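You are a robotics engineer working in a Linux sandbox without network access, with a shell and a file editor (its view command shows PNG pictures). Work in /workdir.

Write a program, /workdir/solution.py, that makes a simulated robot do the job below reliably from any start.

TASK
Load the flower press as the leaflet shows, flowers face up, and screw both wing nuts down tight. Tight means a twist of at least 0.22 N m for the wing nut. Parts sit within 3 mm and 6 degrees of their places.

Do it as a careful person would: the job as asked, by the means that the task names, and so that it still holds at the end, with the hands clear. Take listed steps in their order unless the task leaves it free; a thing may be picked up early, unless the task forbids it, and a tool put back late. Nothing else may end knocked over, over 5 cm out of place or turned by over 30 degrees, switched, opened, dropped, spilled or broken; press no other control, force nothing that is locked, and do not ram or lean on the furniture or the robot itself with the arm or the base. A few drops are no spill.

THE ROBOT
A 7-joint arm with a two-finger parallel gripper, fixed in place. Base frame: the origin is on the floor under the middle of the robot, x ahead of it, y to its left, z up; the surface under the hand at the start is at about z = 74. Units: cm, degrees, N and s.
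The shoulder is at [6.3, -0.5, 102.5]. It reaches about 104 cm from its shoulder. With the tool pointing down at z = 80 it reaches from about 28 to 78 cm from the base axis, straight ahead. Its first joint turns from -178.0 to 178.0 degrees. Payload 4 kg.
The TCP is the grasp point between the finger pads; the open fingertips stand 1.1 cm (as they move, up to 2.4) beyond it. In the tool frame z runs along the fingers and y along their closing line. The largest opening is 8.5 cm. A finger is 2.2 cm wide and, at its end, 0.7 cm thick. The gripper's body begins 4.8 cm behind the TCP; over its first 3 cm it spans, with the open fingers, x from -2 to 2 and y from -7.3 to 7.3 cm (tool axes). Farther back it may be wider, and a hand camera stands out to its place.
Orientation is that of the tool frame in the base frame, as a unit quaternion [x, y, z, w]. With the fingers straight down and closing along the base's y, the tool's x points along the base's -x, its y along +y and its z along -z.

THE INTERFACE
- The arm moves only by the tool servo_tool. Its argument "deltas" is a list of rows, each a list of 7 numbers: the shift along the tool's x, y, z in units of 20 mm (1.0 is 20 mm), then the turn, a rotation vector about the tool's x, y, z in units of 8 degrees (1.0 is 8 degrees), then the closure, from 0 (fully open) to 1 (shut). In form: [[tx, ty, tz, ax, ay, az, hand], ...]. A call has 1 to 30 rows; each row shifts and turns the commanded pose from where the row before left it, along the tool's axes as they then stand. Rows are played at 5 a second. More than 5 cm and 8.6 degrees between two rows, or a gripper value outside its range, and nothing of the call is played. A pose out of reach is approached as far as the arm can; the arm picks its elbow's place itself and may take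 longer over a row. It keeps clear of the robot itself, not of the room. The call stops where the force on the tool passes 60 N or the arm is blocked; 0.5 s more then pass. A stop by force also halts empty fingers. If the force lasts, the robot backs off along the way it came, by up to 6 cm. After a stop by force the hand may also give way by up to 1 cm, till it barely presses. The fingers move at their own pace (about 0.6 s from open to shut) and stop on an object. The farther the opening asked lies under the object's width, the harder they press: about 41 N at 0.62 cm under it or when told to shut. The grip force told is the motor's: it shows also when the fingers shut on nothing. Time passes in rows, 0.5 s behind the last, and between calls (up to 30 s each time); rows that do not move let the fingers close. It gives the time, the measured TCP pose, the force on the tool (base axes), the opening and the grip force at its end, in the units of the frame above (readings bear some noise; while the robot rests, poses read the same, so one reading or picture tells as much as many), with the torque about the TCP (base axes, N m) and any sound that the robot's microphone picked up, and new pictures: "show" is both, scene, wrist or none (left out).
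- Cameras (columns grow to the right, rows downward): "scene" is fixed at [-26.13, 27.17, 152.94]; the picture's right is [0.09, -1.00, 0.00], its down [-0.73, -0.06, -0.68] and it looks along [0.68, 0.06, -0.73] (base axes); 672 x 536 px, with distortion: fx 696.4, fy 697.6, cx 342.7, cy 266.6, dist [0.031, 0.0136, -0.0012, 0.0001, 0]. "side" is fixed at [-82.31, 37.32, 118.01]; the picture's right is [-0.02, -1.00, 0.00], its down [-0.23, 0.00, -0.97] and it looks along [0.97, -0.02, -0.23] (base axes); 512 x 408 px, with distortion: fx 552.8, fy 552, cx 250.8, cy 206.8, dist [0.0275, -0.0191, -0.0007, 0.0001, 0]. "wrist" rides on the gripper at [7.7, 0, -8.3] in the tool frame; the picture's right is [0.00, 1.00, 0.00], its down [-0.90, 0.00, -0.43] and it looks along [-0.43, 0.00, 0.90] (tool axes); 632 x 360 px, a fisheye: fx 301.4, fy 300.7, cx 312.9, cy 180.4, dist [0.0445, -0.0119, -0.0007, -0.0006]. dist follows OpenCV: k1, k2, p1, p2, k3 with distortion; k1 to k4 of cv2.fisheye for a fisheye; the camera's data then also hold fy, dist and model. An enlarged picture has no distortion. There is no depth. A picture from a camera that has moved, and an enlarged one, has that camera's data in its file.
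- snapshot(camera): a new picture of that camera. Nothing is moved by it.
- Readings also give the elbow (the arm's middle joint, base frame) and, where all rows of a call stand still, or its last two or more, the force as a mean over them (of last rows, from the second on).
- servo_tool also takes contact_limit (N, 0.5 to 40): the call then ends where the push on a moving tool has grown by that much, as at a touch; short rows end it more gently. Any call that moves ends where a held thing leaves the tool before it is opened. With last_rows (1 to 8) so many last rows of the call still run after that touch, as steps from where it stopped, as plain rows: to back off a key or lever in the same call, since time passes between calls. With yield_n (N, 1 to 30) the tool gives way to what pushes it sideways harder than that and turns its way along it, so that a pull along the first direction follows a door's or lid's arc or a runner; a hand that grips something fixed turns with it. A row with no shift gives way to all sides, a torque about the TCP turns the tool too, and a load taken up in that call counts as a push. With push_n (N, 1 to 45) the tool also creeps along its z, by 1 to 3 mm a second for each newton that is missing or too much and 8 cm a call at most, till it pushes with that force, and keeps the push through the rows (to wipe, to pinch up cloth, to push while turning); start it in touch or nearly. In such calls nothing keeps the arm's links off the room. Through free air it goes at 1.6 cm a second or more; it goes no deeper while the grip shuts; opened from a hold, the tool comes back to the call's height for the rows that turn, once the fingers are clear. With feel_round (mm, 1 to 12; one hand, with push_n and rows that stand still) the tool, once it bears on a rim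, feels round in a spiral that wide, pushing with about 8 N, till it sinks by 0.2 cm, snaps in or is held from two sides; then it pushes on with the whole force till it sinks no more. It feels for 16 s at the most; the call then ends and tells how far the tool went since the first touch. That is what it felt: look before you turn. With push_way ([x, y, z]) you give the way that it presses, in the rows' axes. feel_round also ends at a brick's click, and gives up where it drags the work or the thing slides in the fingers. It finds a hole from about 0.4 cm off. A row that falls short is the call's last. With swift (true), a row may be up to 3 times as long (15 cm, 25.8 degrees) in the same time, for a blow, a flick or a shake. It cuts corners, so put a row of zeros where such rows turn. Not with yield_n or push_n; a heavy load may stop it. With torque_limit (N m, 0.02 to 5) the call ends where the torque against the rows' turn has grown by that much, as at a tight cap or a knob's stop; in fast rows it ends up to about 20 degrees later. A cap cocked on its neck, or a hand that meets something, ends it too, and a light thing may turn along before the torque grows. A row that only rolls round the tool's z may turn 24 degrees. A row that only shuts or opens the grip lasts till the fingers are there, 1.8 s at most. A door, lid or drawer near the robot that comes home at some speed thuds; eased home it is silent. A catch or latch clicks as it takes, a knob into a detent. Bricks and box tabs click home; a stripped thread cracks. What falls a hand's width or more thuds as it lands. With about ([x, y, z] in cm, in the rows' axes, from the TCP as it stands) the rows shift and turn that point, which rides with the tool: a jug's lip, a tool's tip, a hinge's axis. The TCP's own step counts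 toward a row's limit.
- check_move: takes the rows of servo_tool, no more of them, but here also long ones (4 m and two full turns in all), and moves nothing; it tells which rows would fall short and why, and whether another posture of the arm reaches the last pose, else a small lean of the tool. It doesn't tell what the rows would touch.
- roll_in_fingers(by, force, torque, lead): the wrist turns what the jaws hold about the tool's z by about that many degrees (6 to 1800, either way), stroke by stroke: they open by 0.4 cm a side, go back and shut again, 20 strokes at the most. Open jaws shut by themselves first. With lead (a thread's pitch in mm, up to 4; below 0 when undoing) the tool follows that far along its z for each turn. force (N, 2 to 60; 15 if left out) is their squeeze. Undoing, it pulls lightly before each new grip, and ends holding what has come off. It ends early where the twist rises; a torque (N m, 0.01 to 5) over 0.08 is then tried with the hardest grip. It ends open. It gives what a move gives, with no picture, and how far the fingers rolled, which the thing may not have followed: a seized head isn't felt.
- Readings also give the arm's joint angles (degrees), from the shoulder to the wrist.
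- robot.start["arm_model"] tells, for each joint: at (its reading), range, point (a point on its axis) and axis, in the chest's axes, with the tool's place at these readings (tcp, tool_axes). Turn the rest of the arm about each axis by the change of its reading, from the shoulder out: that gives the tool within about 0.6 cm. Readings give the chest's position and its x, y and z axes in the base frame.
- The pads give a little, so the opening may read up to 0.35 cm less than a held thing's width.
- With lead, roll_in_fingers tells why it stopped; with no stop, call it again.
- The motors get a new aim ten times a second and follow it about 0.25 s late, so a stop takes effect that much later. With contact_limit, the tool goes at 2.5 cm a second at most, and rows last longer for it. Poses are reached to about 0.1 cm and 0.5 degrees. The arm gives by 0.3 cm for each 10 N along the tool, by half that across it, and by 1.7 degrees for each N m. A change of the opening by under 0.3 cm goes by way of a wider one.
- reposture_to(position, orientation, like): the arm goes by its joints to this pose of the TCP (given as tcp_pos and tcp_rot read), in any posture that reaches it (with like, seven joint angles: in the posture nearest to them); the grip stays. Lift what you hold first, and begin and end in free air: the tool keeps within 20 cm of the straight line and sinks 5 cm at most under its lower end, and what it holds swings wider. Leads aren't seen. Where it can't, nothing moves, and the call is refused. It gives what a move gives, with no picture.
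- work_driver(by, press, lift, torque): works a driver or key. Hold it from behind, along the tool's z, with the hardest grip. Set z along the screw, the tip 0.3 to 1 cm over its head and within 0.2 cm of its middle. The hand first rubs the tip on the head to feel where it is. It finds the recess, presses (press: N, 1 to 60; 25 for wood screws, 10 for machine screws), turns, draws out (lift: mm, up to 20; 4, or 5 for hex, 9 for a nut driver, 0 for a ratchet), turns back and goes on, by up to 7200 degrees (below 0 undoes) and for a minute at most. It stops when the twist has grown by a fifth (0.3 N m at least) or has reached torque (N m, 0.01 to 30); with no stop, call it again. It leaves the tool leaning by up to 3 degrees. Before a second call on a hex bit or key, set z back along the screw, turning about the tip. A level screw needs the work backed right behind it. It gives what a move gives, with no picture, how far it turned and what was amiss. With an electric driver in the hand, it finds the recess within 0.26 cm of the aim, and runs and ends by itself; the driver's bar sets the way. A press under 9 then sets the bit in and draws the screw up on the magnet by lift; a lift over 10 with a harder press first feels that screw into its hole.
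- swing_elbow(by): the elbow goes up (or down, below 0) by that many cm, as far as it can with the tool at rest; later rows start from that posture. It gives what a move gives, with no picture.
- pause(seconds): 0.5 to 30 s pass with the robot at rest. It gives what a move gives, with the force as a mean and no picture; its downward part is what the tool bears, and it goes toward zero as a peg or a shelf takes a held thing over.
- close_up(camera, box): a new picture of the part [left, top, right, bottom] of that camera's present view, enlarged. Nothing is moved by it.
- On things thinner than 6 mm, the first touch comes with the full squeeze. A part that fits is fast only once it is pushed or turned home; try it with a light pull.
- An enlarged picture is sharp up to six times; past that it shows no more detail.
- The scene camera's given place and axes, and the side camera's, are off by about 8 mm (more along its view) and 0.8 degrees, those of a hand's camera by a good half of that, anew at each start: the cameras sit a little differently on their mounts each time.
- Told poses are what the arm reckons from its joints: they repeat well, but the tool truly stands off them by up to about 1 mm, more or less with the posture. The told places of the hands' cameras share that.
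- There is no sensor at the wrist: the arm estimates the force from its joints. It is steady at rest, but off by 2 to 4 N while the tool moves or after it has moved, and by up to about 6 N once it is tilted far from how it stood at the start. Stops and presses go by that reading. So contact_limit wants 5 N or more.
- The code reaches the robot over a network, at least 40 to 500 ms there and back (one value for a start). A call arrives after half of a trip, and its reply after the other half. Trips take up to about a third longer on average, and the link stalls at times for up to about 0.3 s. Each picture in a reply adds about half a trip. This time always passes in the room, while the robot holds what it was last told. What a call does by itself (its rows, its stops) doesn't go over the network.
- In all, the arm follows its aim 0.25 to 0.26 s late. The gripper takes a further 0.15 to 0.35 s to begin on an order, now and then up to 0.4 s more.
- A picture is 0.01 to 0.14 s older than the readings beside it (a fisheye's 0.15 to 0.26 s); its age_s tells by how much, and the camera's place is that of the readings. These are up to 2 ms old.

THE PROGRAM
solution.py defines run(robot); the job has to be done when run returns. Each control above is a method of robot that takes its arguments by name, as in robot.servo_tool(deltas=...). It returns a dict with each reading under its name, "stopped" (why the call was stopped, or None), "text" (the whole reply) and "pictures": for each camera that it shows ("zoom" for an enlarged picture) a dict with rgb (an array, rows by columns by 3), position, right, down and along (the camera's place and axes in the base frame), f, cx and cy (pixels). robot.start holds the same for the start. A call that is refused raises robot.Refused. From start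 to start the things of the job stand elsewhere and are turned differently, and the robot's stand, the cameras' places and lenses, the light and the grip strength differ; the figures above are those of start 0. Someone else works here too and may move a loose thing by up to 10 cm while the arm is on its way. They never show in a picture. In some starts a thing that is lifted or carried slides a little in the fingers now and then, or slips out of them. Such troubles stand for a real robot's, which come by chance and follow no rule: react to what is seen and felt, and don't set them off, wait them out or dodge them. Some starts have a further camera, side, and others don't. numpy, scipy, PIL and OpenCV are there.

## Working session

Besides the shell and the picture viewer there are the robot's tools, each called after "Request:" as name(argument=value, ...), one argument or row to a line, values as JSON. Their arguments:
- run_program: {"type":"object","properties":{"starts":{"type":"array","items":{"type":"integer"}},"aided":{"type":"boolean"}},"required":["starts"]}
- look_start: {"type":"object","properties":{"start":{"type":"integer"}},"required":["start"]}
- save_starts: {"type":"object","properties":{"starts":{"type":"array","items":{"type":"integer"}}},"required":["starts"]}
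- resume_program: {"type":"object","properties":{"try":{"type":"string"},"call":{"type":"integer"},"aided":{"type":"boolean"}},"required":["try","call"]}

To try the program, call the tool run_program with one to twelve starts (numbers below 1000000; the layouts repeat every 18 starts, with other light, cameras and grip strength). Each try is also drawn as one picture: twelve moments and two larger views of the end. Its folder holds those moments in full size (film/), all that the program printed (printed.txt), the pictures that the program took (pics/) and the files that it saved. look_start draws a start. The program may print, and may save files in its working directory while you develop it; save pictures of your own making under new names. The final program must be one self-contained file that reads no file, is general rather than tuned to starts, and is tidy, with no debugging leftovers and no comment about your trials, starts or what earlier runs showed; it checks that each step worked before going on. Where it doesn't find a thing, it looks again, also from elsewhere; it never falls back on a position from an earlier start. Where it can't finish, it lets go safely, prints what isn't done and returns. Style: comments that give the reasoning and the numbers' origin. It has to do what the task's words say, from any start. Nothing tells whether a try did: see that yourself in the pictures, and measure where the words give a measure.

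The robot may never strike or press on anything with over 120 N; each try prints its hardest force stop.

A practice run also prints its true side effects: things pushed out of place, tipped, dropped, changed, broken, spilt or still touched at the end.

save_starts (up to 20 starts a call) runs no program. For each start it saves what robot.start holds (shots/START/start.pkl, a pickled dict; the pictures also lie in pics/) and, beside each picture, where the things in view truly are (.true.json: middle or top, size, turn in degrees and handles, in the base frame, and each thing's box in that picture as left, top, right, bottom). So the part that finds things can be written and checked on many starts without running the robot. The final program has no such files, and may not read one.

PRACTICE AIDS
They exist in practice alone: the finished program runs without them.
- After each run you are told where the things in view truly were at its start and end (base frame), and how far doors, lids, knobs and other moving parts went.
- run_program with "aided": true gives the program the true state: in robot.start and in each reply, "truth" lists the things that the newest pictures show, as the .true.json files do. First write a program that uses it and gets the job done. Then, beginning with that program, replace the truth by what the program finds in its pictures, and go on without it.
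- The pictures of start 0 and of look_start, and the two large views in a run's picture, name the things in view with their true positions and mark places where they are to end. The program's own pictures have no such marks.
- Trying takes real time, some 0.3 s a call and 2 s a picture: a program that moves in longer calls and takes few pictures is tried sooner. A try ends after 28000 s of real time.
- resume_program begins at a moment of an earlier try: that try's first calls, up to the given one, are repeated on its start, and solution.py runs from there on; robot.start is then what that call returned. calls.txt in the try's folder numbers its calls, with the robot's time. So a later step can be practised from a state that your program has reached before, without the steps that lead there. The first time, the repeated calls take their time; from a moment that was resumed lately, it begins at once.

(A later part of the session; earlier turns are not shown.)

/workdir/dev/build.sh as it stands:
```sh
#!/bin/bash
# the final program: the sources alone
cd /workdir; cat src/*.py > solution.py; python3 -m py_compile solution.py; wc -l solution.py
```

```bash
cd /workdir; cat src/h_nuts.py
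```

```text
    # ------------------------------------------------------------ the wing nuts

    def start_nut(self, x):
        """Presses the held nut lightly on the stud and turns it as far as the wrist goes; says whether it took."""
        arm, axis = self.arm, self.press @ shift(x)

        def turn_about_stud(degrees, **options):
            start = inverse(axis) @ arm.tool
            steps = np.linspace(0, degrees, int(abs(degrees) / 8) + 2)[1:]
            return arm.follow([axis @ turn(EZ, -step) @ start for step in steps], torque_limit=STOP_TWIST, **options)

        arm.creep(shift(z=-0.45) @ arm.tool, stride=0.15, limit=5)
        if not turn_about_stud(-2 * FIRST_ROLL - 6, push_n=5):
            with contextlib.suppress(Setback):
                at = self.find_nut(x, axis[2, 3] + STUD_TOP - 0.3)
                if at[2, 3] < axis[2, 3] + STUD_TOP - 0.12:  # the stud's tip is in its hole
                    self.held.at = inverse(arm.tool) @ at
                    return True
        turn_about_stud(FIRST_ROLL - arm.roll(arm.tool))  # off the thread again, or lifting it would lift the press
        return False

    def on_stud(self, at):
        """Whether a nut at this pose sits square on a stud. It may then be on the thread, and must not be lifted."""
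        x, y, z = apply(inverse(self.press), at[:3, 3])
        return tilt_of(at) < 8 and np.hypot(abs(x) - STUD_X, y) < 0.4 and z > STACK_TOP - 0.5

    def find_nut(self, x, z, view=None):
        """The pose of the nut that sits on this stud at about this height."""
        shape, place = SHAPES["wing nut"], np.append(self.seat(x)[:2, 3], z)
        view = view or self.arm.look(place + 0.8 * EZ, 3)
        # A held nut turns by no more than 34 degrees between the pads; at other headings they would hide its wings.
        ways = heading((view.tool @ self.held.at)[:3, 0]) + np.array([-30, 0, 30]) if self.held else range(0, 180, 30)
        # The arm's error changes by up to 2 mm as the wrist rolls, so the nut is also sought to the sides.
        guesses = [search(shape, level(place, way), view, [0.21, 0.21, 0.51, 0, 0, 16], 0.1) for way in ways]
        at, share = best_of(fit(shape, guess, [view], 0.15, [1, 1, 1, 5, 5, 20]) for guess in guesses)
        if share < SEEN or not self.on_stud(at):
            raise Setback("the wing nut does not sit square on its stud")
        return at

    def stroke(self, x, at, end, step, **options):
        """Turns the nut by about half a turn, till the wrist's roll is at end; returns its pose and if it bound.

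        The fingers take it by the hub, with the wings between them: where the hub slips, the pads' edges
        drive the wings.
        """
        arm = self.arm
        tool = pointing_down((*self.seat(x)[:2, 3], at[2, 3] + 0.3 + fingertip(2 * HUB_RADIUS)), heading(at[:3, 0]))
        if not 60 <= (end - arm.roll(tool)) * np.sign(end) < 240:
            tool = tool @ turn(EZ, 180)
        if distance(arm.tool, tool) > 1:
            self.travel(shift(z=2.5) @ tool)
            arm.creep(tool)
        else:
            arm.roll_by(arm.roll(tool) - arm.roll(arm.tool))
        arm.settle(tool, within=0.07)
        arm.grip(0)
        if abs(arm.gap - 2 * HUB_RADIUS) > 0.6:
            raise Setback("the fingers did not close on the wing nut's hub")
        bound = arm.roll_by(end - arm.roll(arm.tool), step, **options)
        arm.grip(CLEAR_OF_WINGS)
        return self.find_nut(x, at[2, 3]), bound

    def tighten(self, x, at, stops=2):
        """Screws the nut down till the torque has stopped so many strokes in a row; returns its pose."""
        arm, in_a_row = self.arm, 0
        tip, washer = self.press[2, 3] + STUD_TOP, self.press[2, 3] + STACK_TOP
        arm.grip(CLEAR_OF_WINGS)
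        for _ in range(26):  # the 0.9 cm of 1 mm thread take 18 half turns
            # While the nut is high it may not have taken yet, so it is pressed on. Near the washer the rows
            # are short, as a stop takes effect 0.25 s late.
            press = {"push_n": 5} if at[2, 3] > tip - 0.22 else {}
            step = 22.5 if at[2, 3] > washer + 0.25 else 10
            at, bound = self.stroke(x, at, 90, step, torque_limit=STOP_TWIST, **press)
            in_a_row = in_a_row + 1 if bound else 0
            if in_a_row == stops and at[2, 3] < washer + 0.3:
                arm.go(shift(z=4) @ arm.tool)
                return at
            if in_a_row == 3:  # it binds before it is down, so it is undone, to be started anew
                for _ in range(int((tip - at[2, 3]) / 0.05)):
                    at = self.stroke(x, at, -90, 22.5)[0]
                in_a_row = 0
        raise Setback("the wing nut does not get tight")

    # ------------------------------------------------------------ the whole

    def make_fast(self, attempt, at=None):
        """Notes the next part as fitted if it is on its seat; a nut that is on its stud is screwed down first."""
        name, x = STEPS[len(self.fitted)]
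        if name == "wing nut":
            if at is None:
                at = self.find_nut(x, self.seat(x)[2, 3] + 0.4, self.look_at_seat(x, 3, attempt))
            at = self.tighten(x, at)
        else:
            at = self.check_seated(name, x, attempt)
        self.fitted.append(Part(name, at))
        self.in_work, self.tried = None, []

    def fit_next(self, *parts):
        name, x = STEPS[len(self.fitted)]
        parts = parts or [part for part in self.loose if part.name == name]
        if not parts:
            raise Setback(f"no {name} is in sight")

        def rank(part):
            """One that lies in the way at the stud goes first, else a near one that lies level."""
            away = np.linalg.norm((part.middle - self.seat(x)[:3, 3])[:2])
            return away > 4, away + tilt_of(part.at)

        part = min(parts, key=rank)
        for _ in range(4):
            self.in_work = part
            self.take(part, self.seat(x))
            if self.thread_on(x):
                return self.make_fast(0, self.let_go(0 if name == "wing nut" else 3).at)
            part = self.lay_down()
            if name not in PLATES:
                self.arm.grip(OPEN)
                part = self.inspect(name, part.middle)
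            self.loose.append(part)
        raise Setback(f"the {name} cannot be held as it goes on")

    def free_hand(self):
        """Sets down what the fingers hold, if anything, and rises clear."""
        arm = self.arm
        if self.held and arm.gripping:
            arm.go(arm.drawn_in(shift(z=2) @ arm.tool), stride=1)
            with contextlib.suppress(Setback):
                self.look_in_hand()
            self.lay_down()
        elif self.held:
            self.in_work = Part(self.held.name, arm.tool @ self.held.at)
        self.held = None
        if arm.reading["grip_force"] > 1:
            arm.grip(min(arm.gap + 1.1, OPEN))
        if self.board is not None and arm.tool[2, 3] < self.board[2, 3] + CLEAR_HEIGHT - 1:
            back = arm.drawn_in(arm.tool @ shift(z=-2.5))
            arm.go(back, arm.at_height(back, max(back[2, 3], self.board[2, 3] + CLEAR_HEIGHT)), stride=2)

    def withdraw(self):
        """As free_hand; a part for which no free place is found is lowered till it touches, and let go there."""
        try:
            self.free_hand()
        except TROUBLES:
            if self.held and self.arm.gripping:
                self.arm.creep(self.arm.at_height(self.arm.tool, self.board[2, 3]))
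                self.let_go()
            self.free_hand()

    def try_again(self, attempt):
        """After a setback the part may be on its seat after all. If not, it is looked for.

        Every third time all small parts are found anew, as one that was moved may be in the way.
        """
        self.withdraw()
        self.arm.stand_up()
        with contextlib.suppress(Setback):
            return self.make_fast(attempt)
        self.free_hand()
        name, views = STEPS[len(self.fitted)][0], self.wide_views(attempt - 1)
        if attempt % 3 == 0:
            self.lost += [part for part in self.loose if part.name in SMALL and part is not self.in_work]
        if self.in_work and self.in_work not in self.lost:
            self.lost.append(self.in_work)
        self.loose = [part for part in self.loose if part not in self.lost]
        self.check_plates(views)
        for small in SMALL:
            self.note_small(views, small, attempt - 1)
        if name in PLATES and self.missing(name):
            last_seen = self.in_work.middle if self.in_work else self.press[:3, 3]
            return self.fit_next(self.note_fallen(views, name, last_seen))
        if self.missing(name) and attempt < 4:  # its twin could get tangled with it
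            raise Setback(f"a {name} is not in sight")
        self.fit_next()

    def check_first_nut(self, attempt):
        """Drawing down one end of the lid may slacken the nut at the other."""
        self.free_hand()
        at = self.find_nut(-STUD_X, self.fitted[-2].at[2, 3], self.look_at_seat(-STUD_X, 3, attempt))
        self.tighten(-STUD_X, at, stops=1)

    def load(self):
        self.find_board()
        insist(self.prepare, 3)
        while len(self.fitted) < len(STEPS):
            insist(lambda attempt: self.try_again(attempt) if attempt else self.fit_next(), TRIES)
        insist(self.check_first_nut, 3)


def insist(step, tries):
    """Calls step(attempt) till it works."""
    for attempt in range(tries):
        try:
            return step(attempt)
        except TROUBLES as trouble:
            if attempt == tries - 1:
                raise
            print(f"Trying again: {trouble}.")


def run(robot):
    job = Job(robot)
    try:
        job.load()
        print("The press is loaded and both wing nuts are tight.")
    except TROUBLES as trouble:
        left = ", ".join(name for name, _ in STEPS[len(job.fitted):]) or "the last check of the first wing nut"
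        print(f"Stopped: {trouble}. Not done: {left}.")
    with contextlib.suppress(*TROUBLES):
        job.withdraw()
```

```bash
cd /workdir; cat src/d_finding.py
```

```text
# ---------------------------------------------------------------- finding things without knowing where they are

def overhead(view, image, frame, half, cell):
    """The image as seen from straight above, on a square in the frame's plane; and where that is in sight."""
    ticks = np.arange(-half, half + cell / 2, cell)
    points = apply(frame, np.dstack([*np.meshgrid(ticks, ticks), np.zeros((len(ticks),) * 2)]))
    shown = view.shows(points[::3, ::3].reshape(-1, 3)).reshape(points[::3, ::3].shape[:2])
    shown = cv2.resize(shown.astype(np.uint8), points.shape[:2], interpolation=cv2.INTER_NEAREST)
    return sample(image, view.project(points)), shown


def peaks(score, least, apart):
    """The rows and columns of the score's best places, best first, no two within so many cells."""
    score, found = score * (score >= cv2.dilate(score, np.ones((5, 5)))), []
    while score.max() > least and len(found) < 24:
        row, column = np.unravel_index(score.argmax(), score.shape)
        found.append((row, column))
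        cv2.circle(score, (int(column), int(row)), apart, 0, -1)
    return found


def find_plates(view, frame, half):
    """Frames on the upper faces of 15 x 5 cm plates with two dark holes that lie near the frame's plane."""
    cell = 0.2
    image, shown = overhead(view, view.contrast(0.8), frame, half, cell)
    size, middle = shown.shape, (len(shown) - 1) / 2
    brightness = image[..., 0]
    hole = np.tanh((cv2.blur(brightness, (9, 9)) - cv2.blur(brightness, (3, 3))).clip(0) / 0.25)
    hole = cv2.dilate(hole, np.ones((5, 5))) * shown

    def at(values, x, y):
        return np.roll(values, (-round(y / cell), -round(x / cell)), axis=(0, 1))

    def step(values, x, y):
        aside = np.sign([x, y]) * 0.5
        return np.tanh(np.linalg.norm(at(values, x + aside[0], y + aside[1])
                                      - at(values, x - aside[0], y - aside[1]), axis=2) / 0.4)

    best, angles = np.zeros(size, np.float32), np.zeros(size)
    for angle in range(0, 180, 5):
        warp = cv2.getRotationMatrix2D((middle, middle), angle, 1)
        turned, holes = cv2.warpAffine(image, warp, size), cv2.warpAffine(hole, warp, size)
        lengthwise, crosswise = cv2.blur(turned, (65, 3)), cv2.blur(turned, (3, 19))
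        sides = sum(step(lengthwise, 0, way * 2.5) + step(crosswise, way * 7.5, 0) for way in (-1, 1))
        score = sides / 4 * np.sqrt(np.minimum(at(holes, STUD_X, 0), at(holes, -STUD_X, 0)))
        score = cv2.warpAffine(score, warp, size, flags=cv2.WARP_INVERSE_MAP | cv2.INTER_LINEAR)
        angles[score > best] = angle
        best = np.maximum(best, score)
    return [frame @ level(((column - middle) * cell, (row - middle) * cell, 0), angles[row, column])
            for row, column in peaks(best, 0.4, 20)]


def board_from_plates(plates, z):
    """The board's frame that puts most of these plates on its risers, and how many that are."""
    places, risers = np.array([plate[:2, 3] for plate in plates]), raised(np.array(RISERS), 0)
    best = (None, 0)
    for plate, riser in itertools.product(plates, risers):
        frame = level((*plate[:2, 3], z), heading(plate[:3, 0]))
        if frame[:2, 1] @ frame[:2, 3] < 0:
            frame = frame @ turn(EZ, 180)
        frame = frame @ shift(*-riser)
        for tolerance in (4.0, 2.0):  # a plate's own heading is good to 3 degrees, or 3 cm at the other column
            gaps = np.linalg.norm(places[:, None] - apply(frame, risers)[:, :2], axis=2)
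            near = gaps.min(axis=1) < tolerance
            seen, known = places[near] @ [1, 1j], risers[gaps.argmin(axis=1)[near], :2] @ [1, 1j]
            if near.sum() > 1:
                rotation = np.vdot(known - known.mean(), seen - seen.mean())
                origin = seen.mean() - np.exp(1j * np.angle(rotation)) * known.mean()
                frame = level((origin.real, origin.imag, z), np.degrees(np.angle(rotation)))
        # Only a column with both its end risers taken tells the rows apart.
        if near.sum() > best[1] and np.ptp(known.imag) > 20:
            best = (frame, near.sum())
    return best


def plate_looks(view, face, sides=(-1, 1)):
    """Of a plate's upper face: log brightness, red/green and green/blue along its sides, and its share of pattern."""
    def logs(xs, ys):
        points = raised(np.array(list(itertools.product(xs, ys))), 0)
        return np.log(sample(view.rgb, view.project(apply(face, points))[None])[0] + 5)

    r, g, b = np.median(logs(np.arange(-7, 7.1, 0.5), 2.05 * np.array(sides)), axis=0)
    middle = logs(np.arange(-4, 4.1, 0.2), np.arange(-1.4, 1.5, 0.2))
    off_colour = np.linalg.norm(np.diff(middle) - [g - r, b - g], axis=1) > 0.15
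    return np.array([(r + g + b) / 3, r - g, g - b, min(off_colour.mean(), 0.1)])


def sight_plates(views, frame, half):
    """For each plate that the views show near this plane: a list of (view, pose of its upper face, looks)."""
    plates = []
    for view in views:
        for face in find_plates(view, frame, half):
            fits = []
            for name in ("felt pad", "lid"):
                at = search(SHAPES[name], face @ shift(z=-THICKNESS[name]), view, [0.3, 0.3, 0.9, 0, 0, 3], 0.15)
                at, share = fit(SHAPES[name], at, [view], 0.25, [1, 1, 1, 5, 5, 5])
                fits.append((share, at @ shift(z=THICKNESS[name])))
                if share < 0.35:
                    break
            share, face = max(fits, key=lambda entry: entry[0])
            if share > 0.65 and view.shows(apply(face, raised(rectangle(-6, 6, -2, 2), 0))).all():
                face = face if face[:3, 0] @ frame[:3, 0] > 0 else face @ turn(EZ, 180)
                same = [seen for seen in plates if distance(seen[0][1], face) < 2.5]
                if not same:
                    plates.append([(view, face, plate_looks(view, face))])
                elif same[0][-1][0] is not view:
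                    same[0].append((view, face, plate_looks(view, face)))
    return plates


def find_fallen(views, name, frame, others):
    """Likely poses, the best first, of the upper face of such a plate that lies at any slant.

    It is sought most closely round the frame's origin: poses are drawn by lot, and the best are bettered by
    ever smaller steps. A pose is good where the plate's colour just inside its outline gives way to another;
    that counts for little where one of the other plates, which are known, accounts for it.
    """
    border = np.array([(x, y, 0, np.sign(y)) for x in np.arange(-6, 6.1, 1.5) for y in (-2.5, 2.5)]
                      + [(x, y, np.sign(x), 0) for x in (-7.5, 7.5) for y in (-1.4, 0, 1.4)])
    colour, lots = 2.5 * np.array(LOOKS[name][:2], np.float32), np.random.default_rng(0)

    unexplained = [np.ones(view.rgb.shape[:2], np.float32) for view in views]
    for (view, mask), other in itertools.product(zip(views, unexplained), others):
        corners = view.project(apply(other.at, other.shape.corners)).astype(np.int32)
        cv2.fillConvexPoly(mask, cv2.convexHull(corners), 0.4)

    def poses_of(values):
        poses = np.tile(np.eye(4), (len(values), 1, 1))
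        poses[:, :3, :3] = Rotation.from_euler("xyz", values[:, 3:], degrees=True).as_matrix()
        poses[:, :3, 3] = values[:, :3]
        return frame @ poses

    def merit(values, margin):
        poses, merits = poses_of(values), []
        points = moved(poses, raised(np.vstack([border[:, :2] + way * margin * border[:, 2:] for way in (-1, 1)]), 0))
        for view, mask in zip(views, unexplained):
            image = view.contrast(round(max(1, 0.4 * margin * view.pixels_per_cm(frame[:3, 3]))))
            pixels = view.project(points)
            inner, outer = np.split(sample(image, pixels), 2, axis=1)
            bleached = np.clip(inner[..., 1:] @ colour / (colour @ colour + 1e-6), 0.5, 1.3)[..., None] * colour
            own = np.exp(-np.square((inner[..., 1:] - bleached) / 0.35).sum(axis=2))
            own *= sample(mask, pixels[:, :len(border)])
            merits.append((own * np.tanh(np.linalg.norm(inner - outer, axis=2) / 0.3)).mean(axis=1))
        return np.sort(merits, axis=0)[-4:].mean(axis=0)  # any place shows in four views or more

    values = lots.uniform(-1, 1, (60000, 6)) ** [3, 3, 4, 3, 3, 1] * [30, 30, 6, 85, 60, 90]
    values[:, 2] += np.abs(np.sin(np.radians(values[:, 3:5]))) @ [2.5, 7.5] + 0.3  # no corner is under the board
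    seeds = []
    for value in values[np.argsort(-np.concatenate([merit(some, 0.9) for some in np.split(values, 6)]))[:3000]]:
        if len(seeds) < 24 and all(np.abs((value - seed) / [3, 3, 3, 40, 15, 20]).max() > 1 for seed in seeds):
            seeds.append(value)
    for margin in np.geomspace(0.9, 0.15, 16):
        steps = lots.normal(size=(len(seeds), 100, 6)) * np.linspace(0, margin, 100)[:, None] * [1, 1, 1, 22, 8, 8]
        tried = np.array(seeds)[:, None] + steps
        merits = merit(tried.reshape(-1, 6), margin).reshape(len(seeds), -1)
        seeds = tried[np.arange(len(seeds)), merits.argmax(axis=1)]
    return poses_of(seeds[np.argsort(-merits.max(axis=1))])


def fit_plate(name, at, views, reach):
    """As fit, for a plate in the four views that show most of it; its z is made to point up."""
    views = sorted(views, key=lambda view: -len(view.edge_points(SHAPES[name], at)[0]))[:4]
    at, share = fit(SHAPES[name], at, views, reach, [1, 1, 1, 10, 5, 5])
    return levelled(at if at[2, 2] > 0 else at @ shift(z=THICKNESS[name]) @ turn(EX, 180)), share


def tint(view, name):
    """For each pixel, how brassy (for a nut) or how red (for a buffer) it is: 0.5 on the part, 0.1 on wood."""
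    r, g, b = np.moveaxis(cv2.GaussianBlur(view.rgb, (0, 0), 0.8) + 8, 2, 0)
    return (g - b) / (g + b) if name == "wing nut" else (r - g) / (r + g)


def likeness(view, name, frame, half, cell):
    """For each cell of the overhead square, how much it looks like the middle of such a small part."""
    if name != "washer":
        image, shown = overhead(view, tint(view, name), frame, half, cell)
        return shown * (cv2.GaussianBlur(image, (0, 0), 0.25 / cell) - cv2.GaussianBlur(image, (0, 0), 1.5 / cell) / 2)
    # Steel takes any brightness, so a washer is known by an edge all round its rim and another round its hole.
    image, shown = overhead(view, view.contrast(0.8), frame, half, cell)

    def edge_round(radius, width):
        steps = [np.roll(image, np.round(way * (radius + width) / cell).astype(int), axis=(0, 1))
                 - np.roll(image, np.round(way * (radius - width) / cell).astype(int), axis=(0, 1))
                 for way in circle(1, corners=12)]
        return np.tanh(np.linalg.norm(steps, axis=3) / 0.3).mean(axis=0)

    plain = 1 - edge_round(RING_RADIUS + 0.65, 0.2)
    return shown * edge_round(RING_RADIUS, 0.25) ** 2 * np.sqrt(edge_round(0.33, 0.3) * plain) * np.exp(
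        -cv2.GaussianBlur(np.linalg.norm(image[..., 1:], axis=2), (0, 0), 0.4 / cell)) * 0.8


def find_small(views, name, frame, half):
    """The places where such a part seems to lie, the likeliest first."""
    cell = 0.125
    # Heights are not known yet, so a part's place differs by about 1 cm from view to view.
    scores = np.sort([cv2.dilate(likeness(view, name, frame, half, cell), np.ones((9, 9))) for view in views], axis=0)
    score = cv2.GaussianBlur(scores[-2:].mean(axis=0), (0, 0), 2)
    return [apply(frame, (column * cell - half, row * cell - half, 0)) for row, column in peaks(score, 0.19, 18)]


def meeting_point(views, pixels):
    """The point nearest to the lines of sight through these pixels."""
    across = [np.eye(3) - np.outer(*[unit(view.ray(pixel))] * 2) for view, pixel in zip(views, pixels)]
    return np.linalg.solve(sum(across), sum(part @ view.eye for part, view in zip(across, views)))


class Silhouette:
    """The brassy or red patch nearest to a point, to compare with what a shape would cover."""
    SIZE, PER_CM = 64, 13

    def __init__(self, view, name, point):
        self.view, self.scale = view, self.PER_CM / view.pixels_per_cm(point)
        image = tint(view, name)
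        mask = (image > max(0.27, 0.6 * np.percentile(image, 99))).astype(np.uint8)
        if name == "wing nut":  # brass that mirrors the lamp is white, and the hub's top is up to 0.7 cm from a wing
            near = cv2.distanceTransform(1 - mask, cv2.DIST_L2, 3) < 0.8 * view.pixels_per_cm(point)
            mask |= near & (view.rgb[..., 1] > np.clip(1.2 * np.percentile(view.rgb[..., 1], 85), 200, 240))
        mask = cv2.morphologyEx(mask, cv2.MORPH_CLOSE, np.ones((5, 5)))
        outlines = cv2.findContours(mask, cv2.RETR_EXTERNAL, cv2.CHAIN_APPROX_NONE)[0]
        outlines = [line[:, 0] for line in outlines if 0.8 < cv2.contourArea(line) / view.pixels_per_cm(point) ** 2 < 7]
        if not outlines:
            raise Setback(f"no {name} where one seemed to be")
        outline = min(outlines, key=lambda line: np.linalg.norm(line.mean(axis=0) - view.project(point)))
        self.mask, self.middle = self.centred([outline])

    def centred(self, outlines):
        """The area within the outlines as a small mask round its centroid, and that centroid."""
        middle = np.vstack(outlines).mean(axis=0)
        for _ in range(2):
            mask = np.zeros((self.SIZE,) * 2, np.uint8)
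            for outline in outlines:
                sixteenths = 16 * ((outline - middle) * self.scale + self.SIZE / 2)
                cv2.fillPoly(mask, [sixteenths.astype(np.int32)], 1, shift=4)
            moments = cv2.moments(mask)
            middle = middle + (np.array([moments["m10"], moments["m01"]]) / moments["m00"] - self.SIZE / 2) / self.scale
        return mask, middle

    def compare(self, shape, at):
        """The overlap with the shape once their centroids meet, and where the shape's middle then shows."""
        corners = [self.view.project(apply(at, solid.corners)).astype(np.float32) for solid in shape.solids]
        mask, middle = self.centred([cv2.convexHull(pixels)[:, 0] for pixels in corners])
        overlap = np.count_nonzero(mask & self.mask) / np.count_nonzero(mask | self.mask)
        return overlap, self.view.project(apply(at, shape.middle)) + self.middle - middle


def poses_by_silhouette(views, name, point):
    """A few poses of a nut or buffer, lying any way up, that would give its patches in two views."""
    shape = SHAPES[name]
    patches = [Silhouette(view, name, point) for view in views]
    middle = meeting_point(views, [patch.middle for patch in patches])

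    def judged(attitude):
        overlaps, pixels = zip(*[patch.compare(shape, shift(*middle) @ attitude @ shift(*-shape.middle))
                                 for patch in patches])
        return np.mean(overlaps), pixels, attitude

    def best(attitudes):
        return sorted(map(judged, attitudes), key=lambda entry: -entry[0])

    nut = name == "wing nut"  # a ring looks the same turned about its axis or upside down
    spins = range(0, 180, 20) if nut else [0]
    ranked = best(turn(EZ, way) @ turn(EY, tilt) @ turn(EZ, spin) for tilt in range(0, 181 if nut else 91, 18)
                  for way in np.linspace(0, 360, int(20 * np.sin(np.radians(tilt))) + 1, endpoint=False)
                  for spin in spins)
    poses = []
    for entry in ranked[:5] + best(turn(EZ, spin) for spin in spins)[:1]:
        for step in (8, 8, 4, 4, 2):
            entry = best([entry[2]] + [entry[2] @ turn(axis, way) for axis in np.eye(3) for way in (-step, step)])[0]
        poses.append((shift(*meeting_point(views, entry[1])) @ entry[2] @ shift(*-shape.middle), entry[0]))
    return poses


def poses_of_washer(views, place, ground, others):
    """A few poses of a washer, flat or leaning, within 3 cm of this place and not at one of the other places.

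    Each pose of a grid is lowered till it rests on the ground, and judged by the edges round its rim and its
    hole and by how grey its face is.
    """
    shape, ticks = SHAPES["washer"], np.arange(-3, 3.1, 0.15)
    spots = raised(np.array(list(itertools.product(ticks, ticks))), 0) + place
    marks = raised(np.vstack([circle(radius, corners=12) for radius in (1.13, 0.78, 0.5, 0.15)]), THICKNESS["washer"])
    underside = raised(np.vstack([circle(radius, corners=8) for radius in (0.9, 0.55)]), 0)
    found = []
    for tilt, way in [(0, 0), *itertools.product((22, 42, 58, 72), range(0, 360, 20))]:
        attitude = turn(EZ, way) @ turn(EY, tilt)
        feet = (spots[:, None] + apply(attitude, underside)).reshape(-1, 3)
        places = spots + np.outer(ground.lifts(np.eye(4), feet, 0).reshape(len(spots), -1).max(axis=1), EZ)
        merit = 1
        for view in views:
            image = view.contrast(round(0.06 * view.pixels_per_cm(place), 1))
            pixels = view.project(places[:, None] + apply(attitude, marks))
            outside, rim, brim, hole = np.split(sample(image, pixels), 4, axis=1)
            outer, inner, uneven = (np.tanh(np.linalg.norm(step, axis=2) / 0.3).mean(axis=1)
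                                    for step in (rim - outside, brim - hole, rim - brim))
            grey = np.exp(-np.linalg.norm(rim[..., 1:], axis=2).mean(axis=1))
            merit = merit * (outer + inner / 2) * (1 - uneven) * grey
        for other in others:
            merit[np.linalg.norm(places + apply(attitude, shape.middle) - other, axis=1) < 0.45] = 0
        found.append((shift(*places[merit.argmax()]) @ attitude, np.sqrt(merit.max())))
    return sorted(found, key=lambda entry: -entry[1])[:6]


def best_pose(views, name, guesses):
    """The exact pose of the small part that two close-ups show, from guesses that are (pose, merit)."""
    shape = SHAPES[name]
    spread = [1, 1, 1, 20, 20, 20 * (name == "wing nut")]
    fits = [(*fit(shape, at, views, 0.2, spread), merit) for at, merit in guesses]
    at = max(fits, key=lambda entry: entry[1] + entry[2])[0]
    # Two views tell which way up it lies. But the arm's error of up to 1 mm differs between them, so its
    # size in a single view gives the better height.
    at, share = best_of(fit(shape, at, [view], 0.2, spread) for view in views)
    if share < (0.75 if name == "washer" else SEEN):  # a washer has no colour to vouch for it
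        raise Setback(f"the {name} does not show clearly")
    if name in RINGS:  # a ring has no heading of its own: its x is laid level
        at = at if at[2, 2] > 0 else at @ shift(z=THICKNESS[name]) @ turn(EX, 180)
        at = at @ turn(EZ, heading((np.cross(EZ, at[:3, 2]) if tilt_of(at) > 5 else EX) @ at[:3, :3]))
    return levelled(at)


def undistorted(picture):
    """A fixed camera's picture as a View."""
    f, cx, cy = picture["f"], picture["cx"], picture["cy"]
    lens = np.array([[f, 0, cx], [0, picture.get("fy", f), cy], [0, 0, 1]])
    rgb = cv2.undistort(picture["rgb"], lens, np.asarray(picture.get("dist", np.zeros(5)), float), None,
                        np.array([[f, 0, cx], [0, f, cy], [0, 0, 1]]))
    return View({**picture, "rgb": rgb}, told_camera(picture))


def told_camera(picture):
    axes = np.column_stack([picture["right"], picture["down"], picture["along"]])
    return pose(Rotation.from_matrix(axes).as_matrix(), picture["position"])


def solve_mount(sightings):
    """The hand camera's true mount, but for its place along the tool, from plates seen in several views.

    sightings are those of sight_plates. With the right mount, every view of a plate puts it at one level place.
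    """
    marks = raised(rectangle(-STUD_X, STUD_X, -1.5, 1.5), 0)

    def mount(values):
        return shift(*values[:2]) @ NOMINAL_MOUNT @ pose(Rotation.from_rotvec(values[2:5] / 50).as_matrix())

    def misses(values):
        rows = []
        for seen, (x, y, z, angle) in zip(sightings, values[5:].reshape(-1, 4)):
            points = apply(level(seen[0][1][:3, 3] + [x, y, z], heading(seen[0][1][:3, 0]) + angle), marks)
            for view, at, _ in seen:
                true_to_told = view.camera @ inverse(view.tool @ mount(values))
                rows.append(view.project(apply(true_to_told, points)) - view.project(apply(at, marks)))
        return np.concatenate(rows).ravel()

    solved = least_squares(misses, np.zeros(5 + 4 * len(sightings)), loss="soft_l1", f_scale=0.3)
    return mount(solved.x), np.median(np.abs(solved.fun))
```

```bash
cd /workdir; dev/build.sh; cp solution.py tmp/clean_049.py
```

```text
1973 solution.py
```

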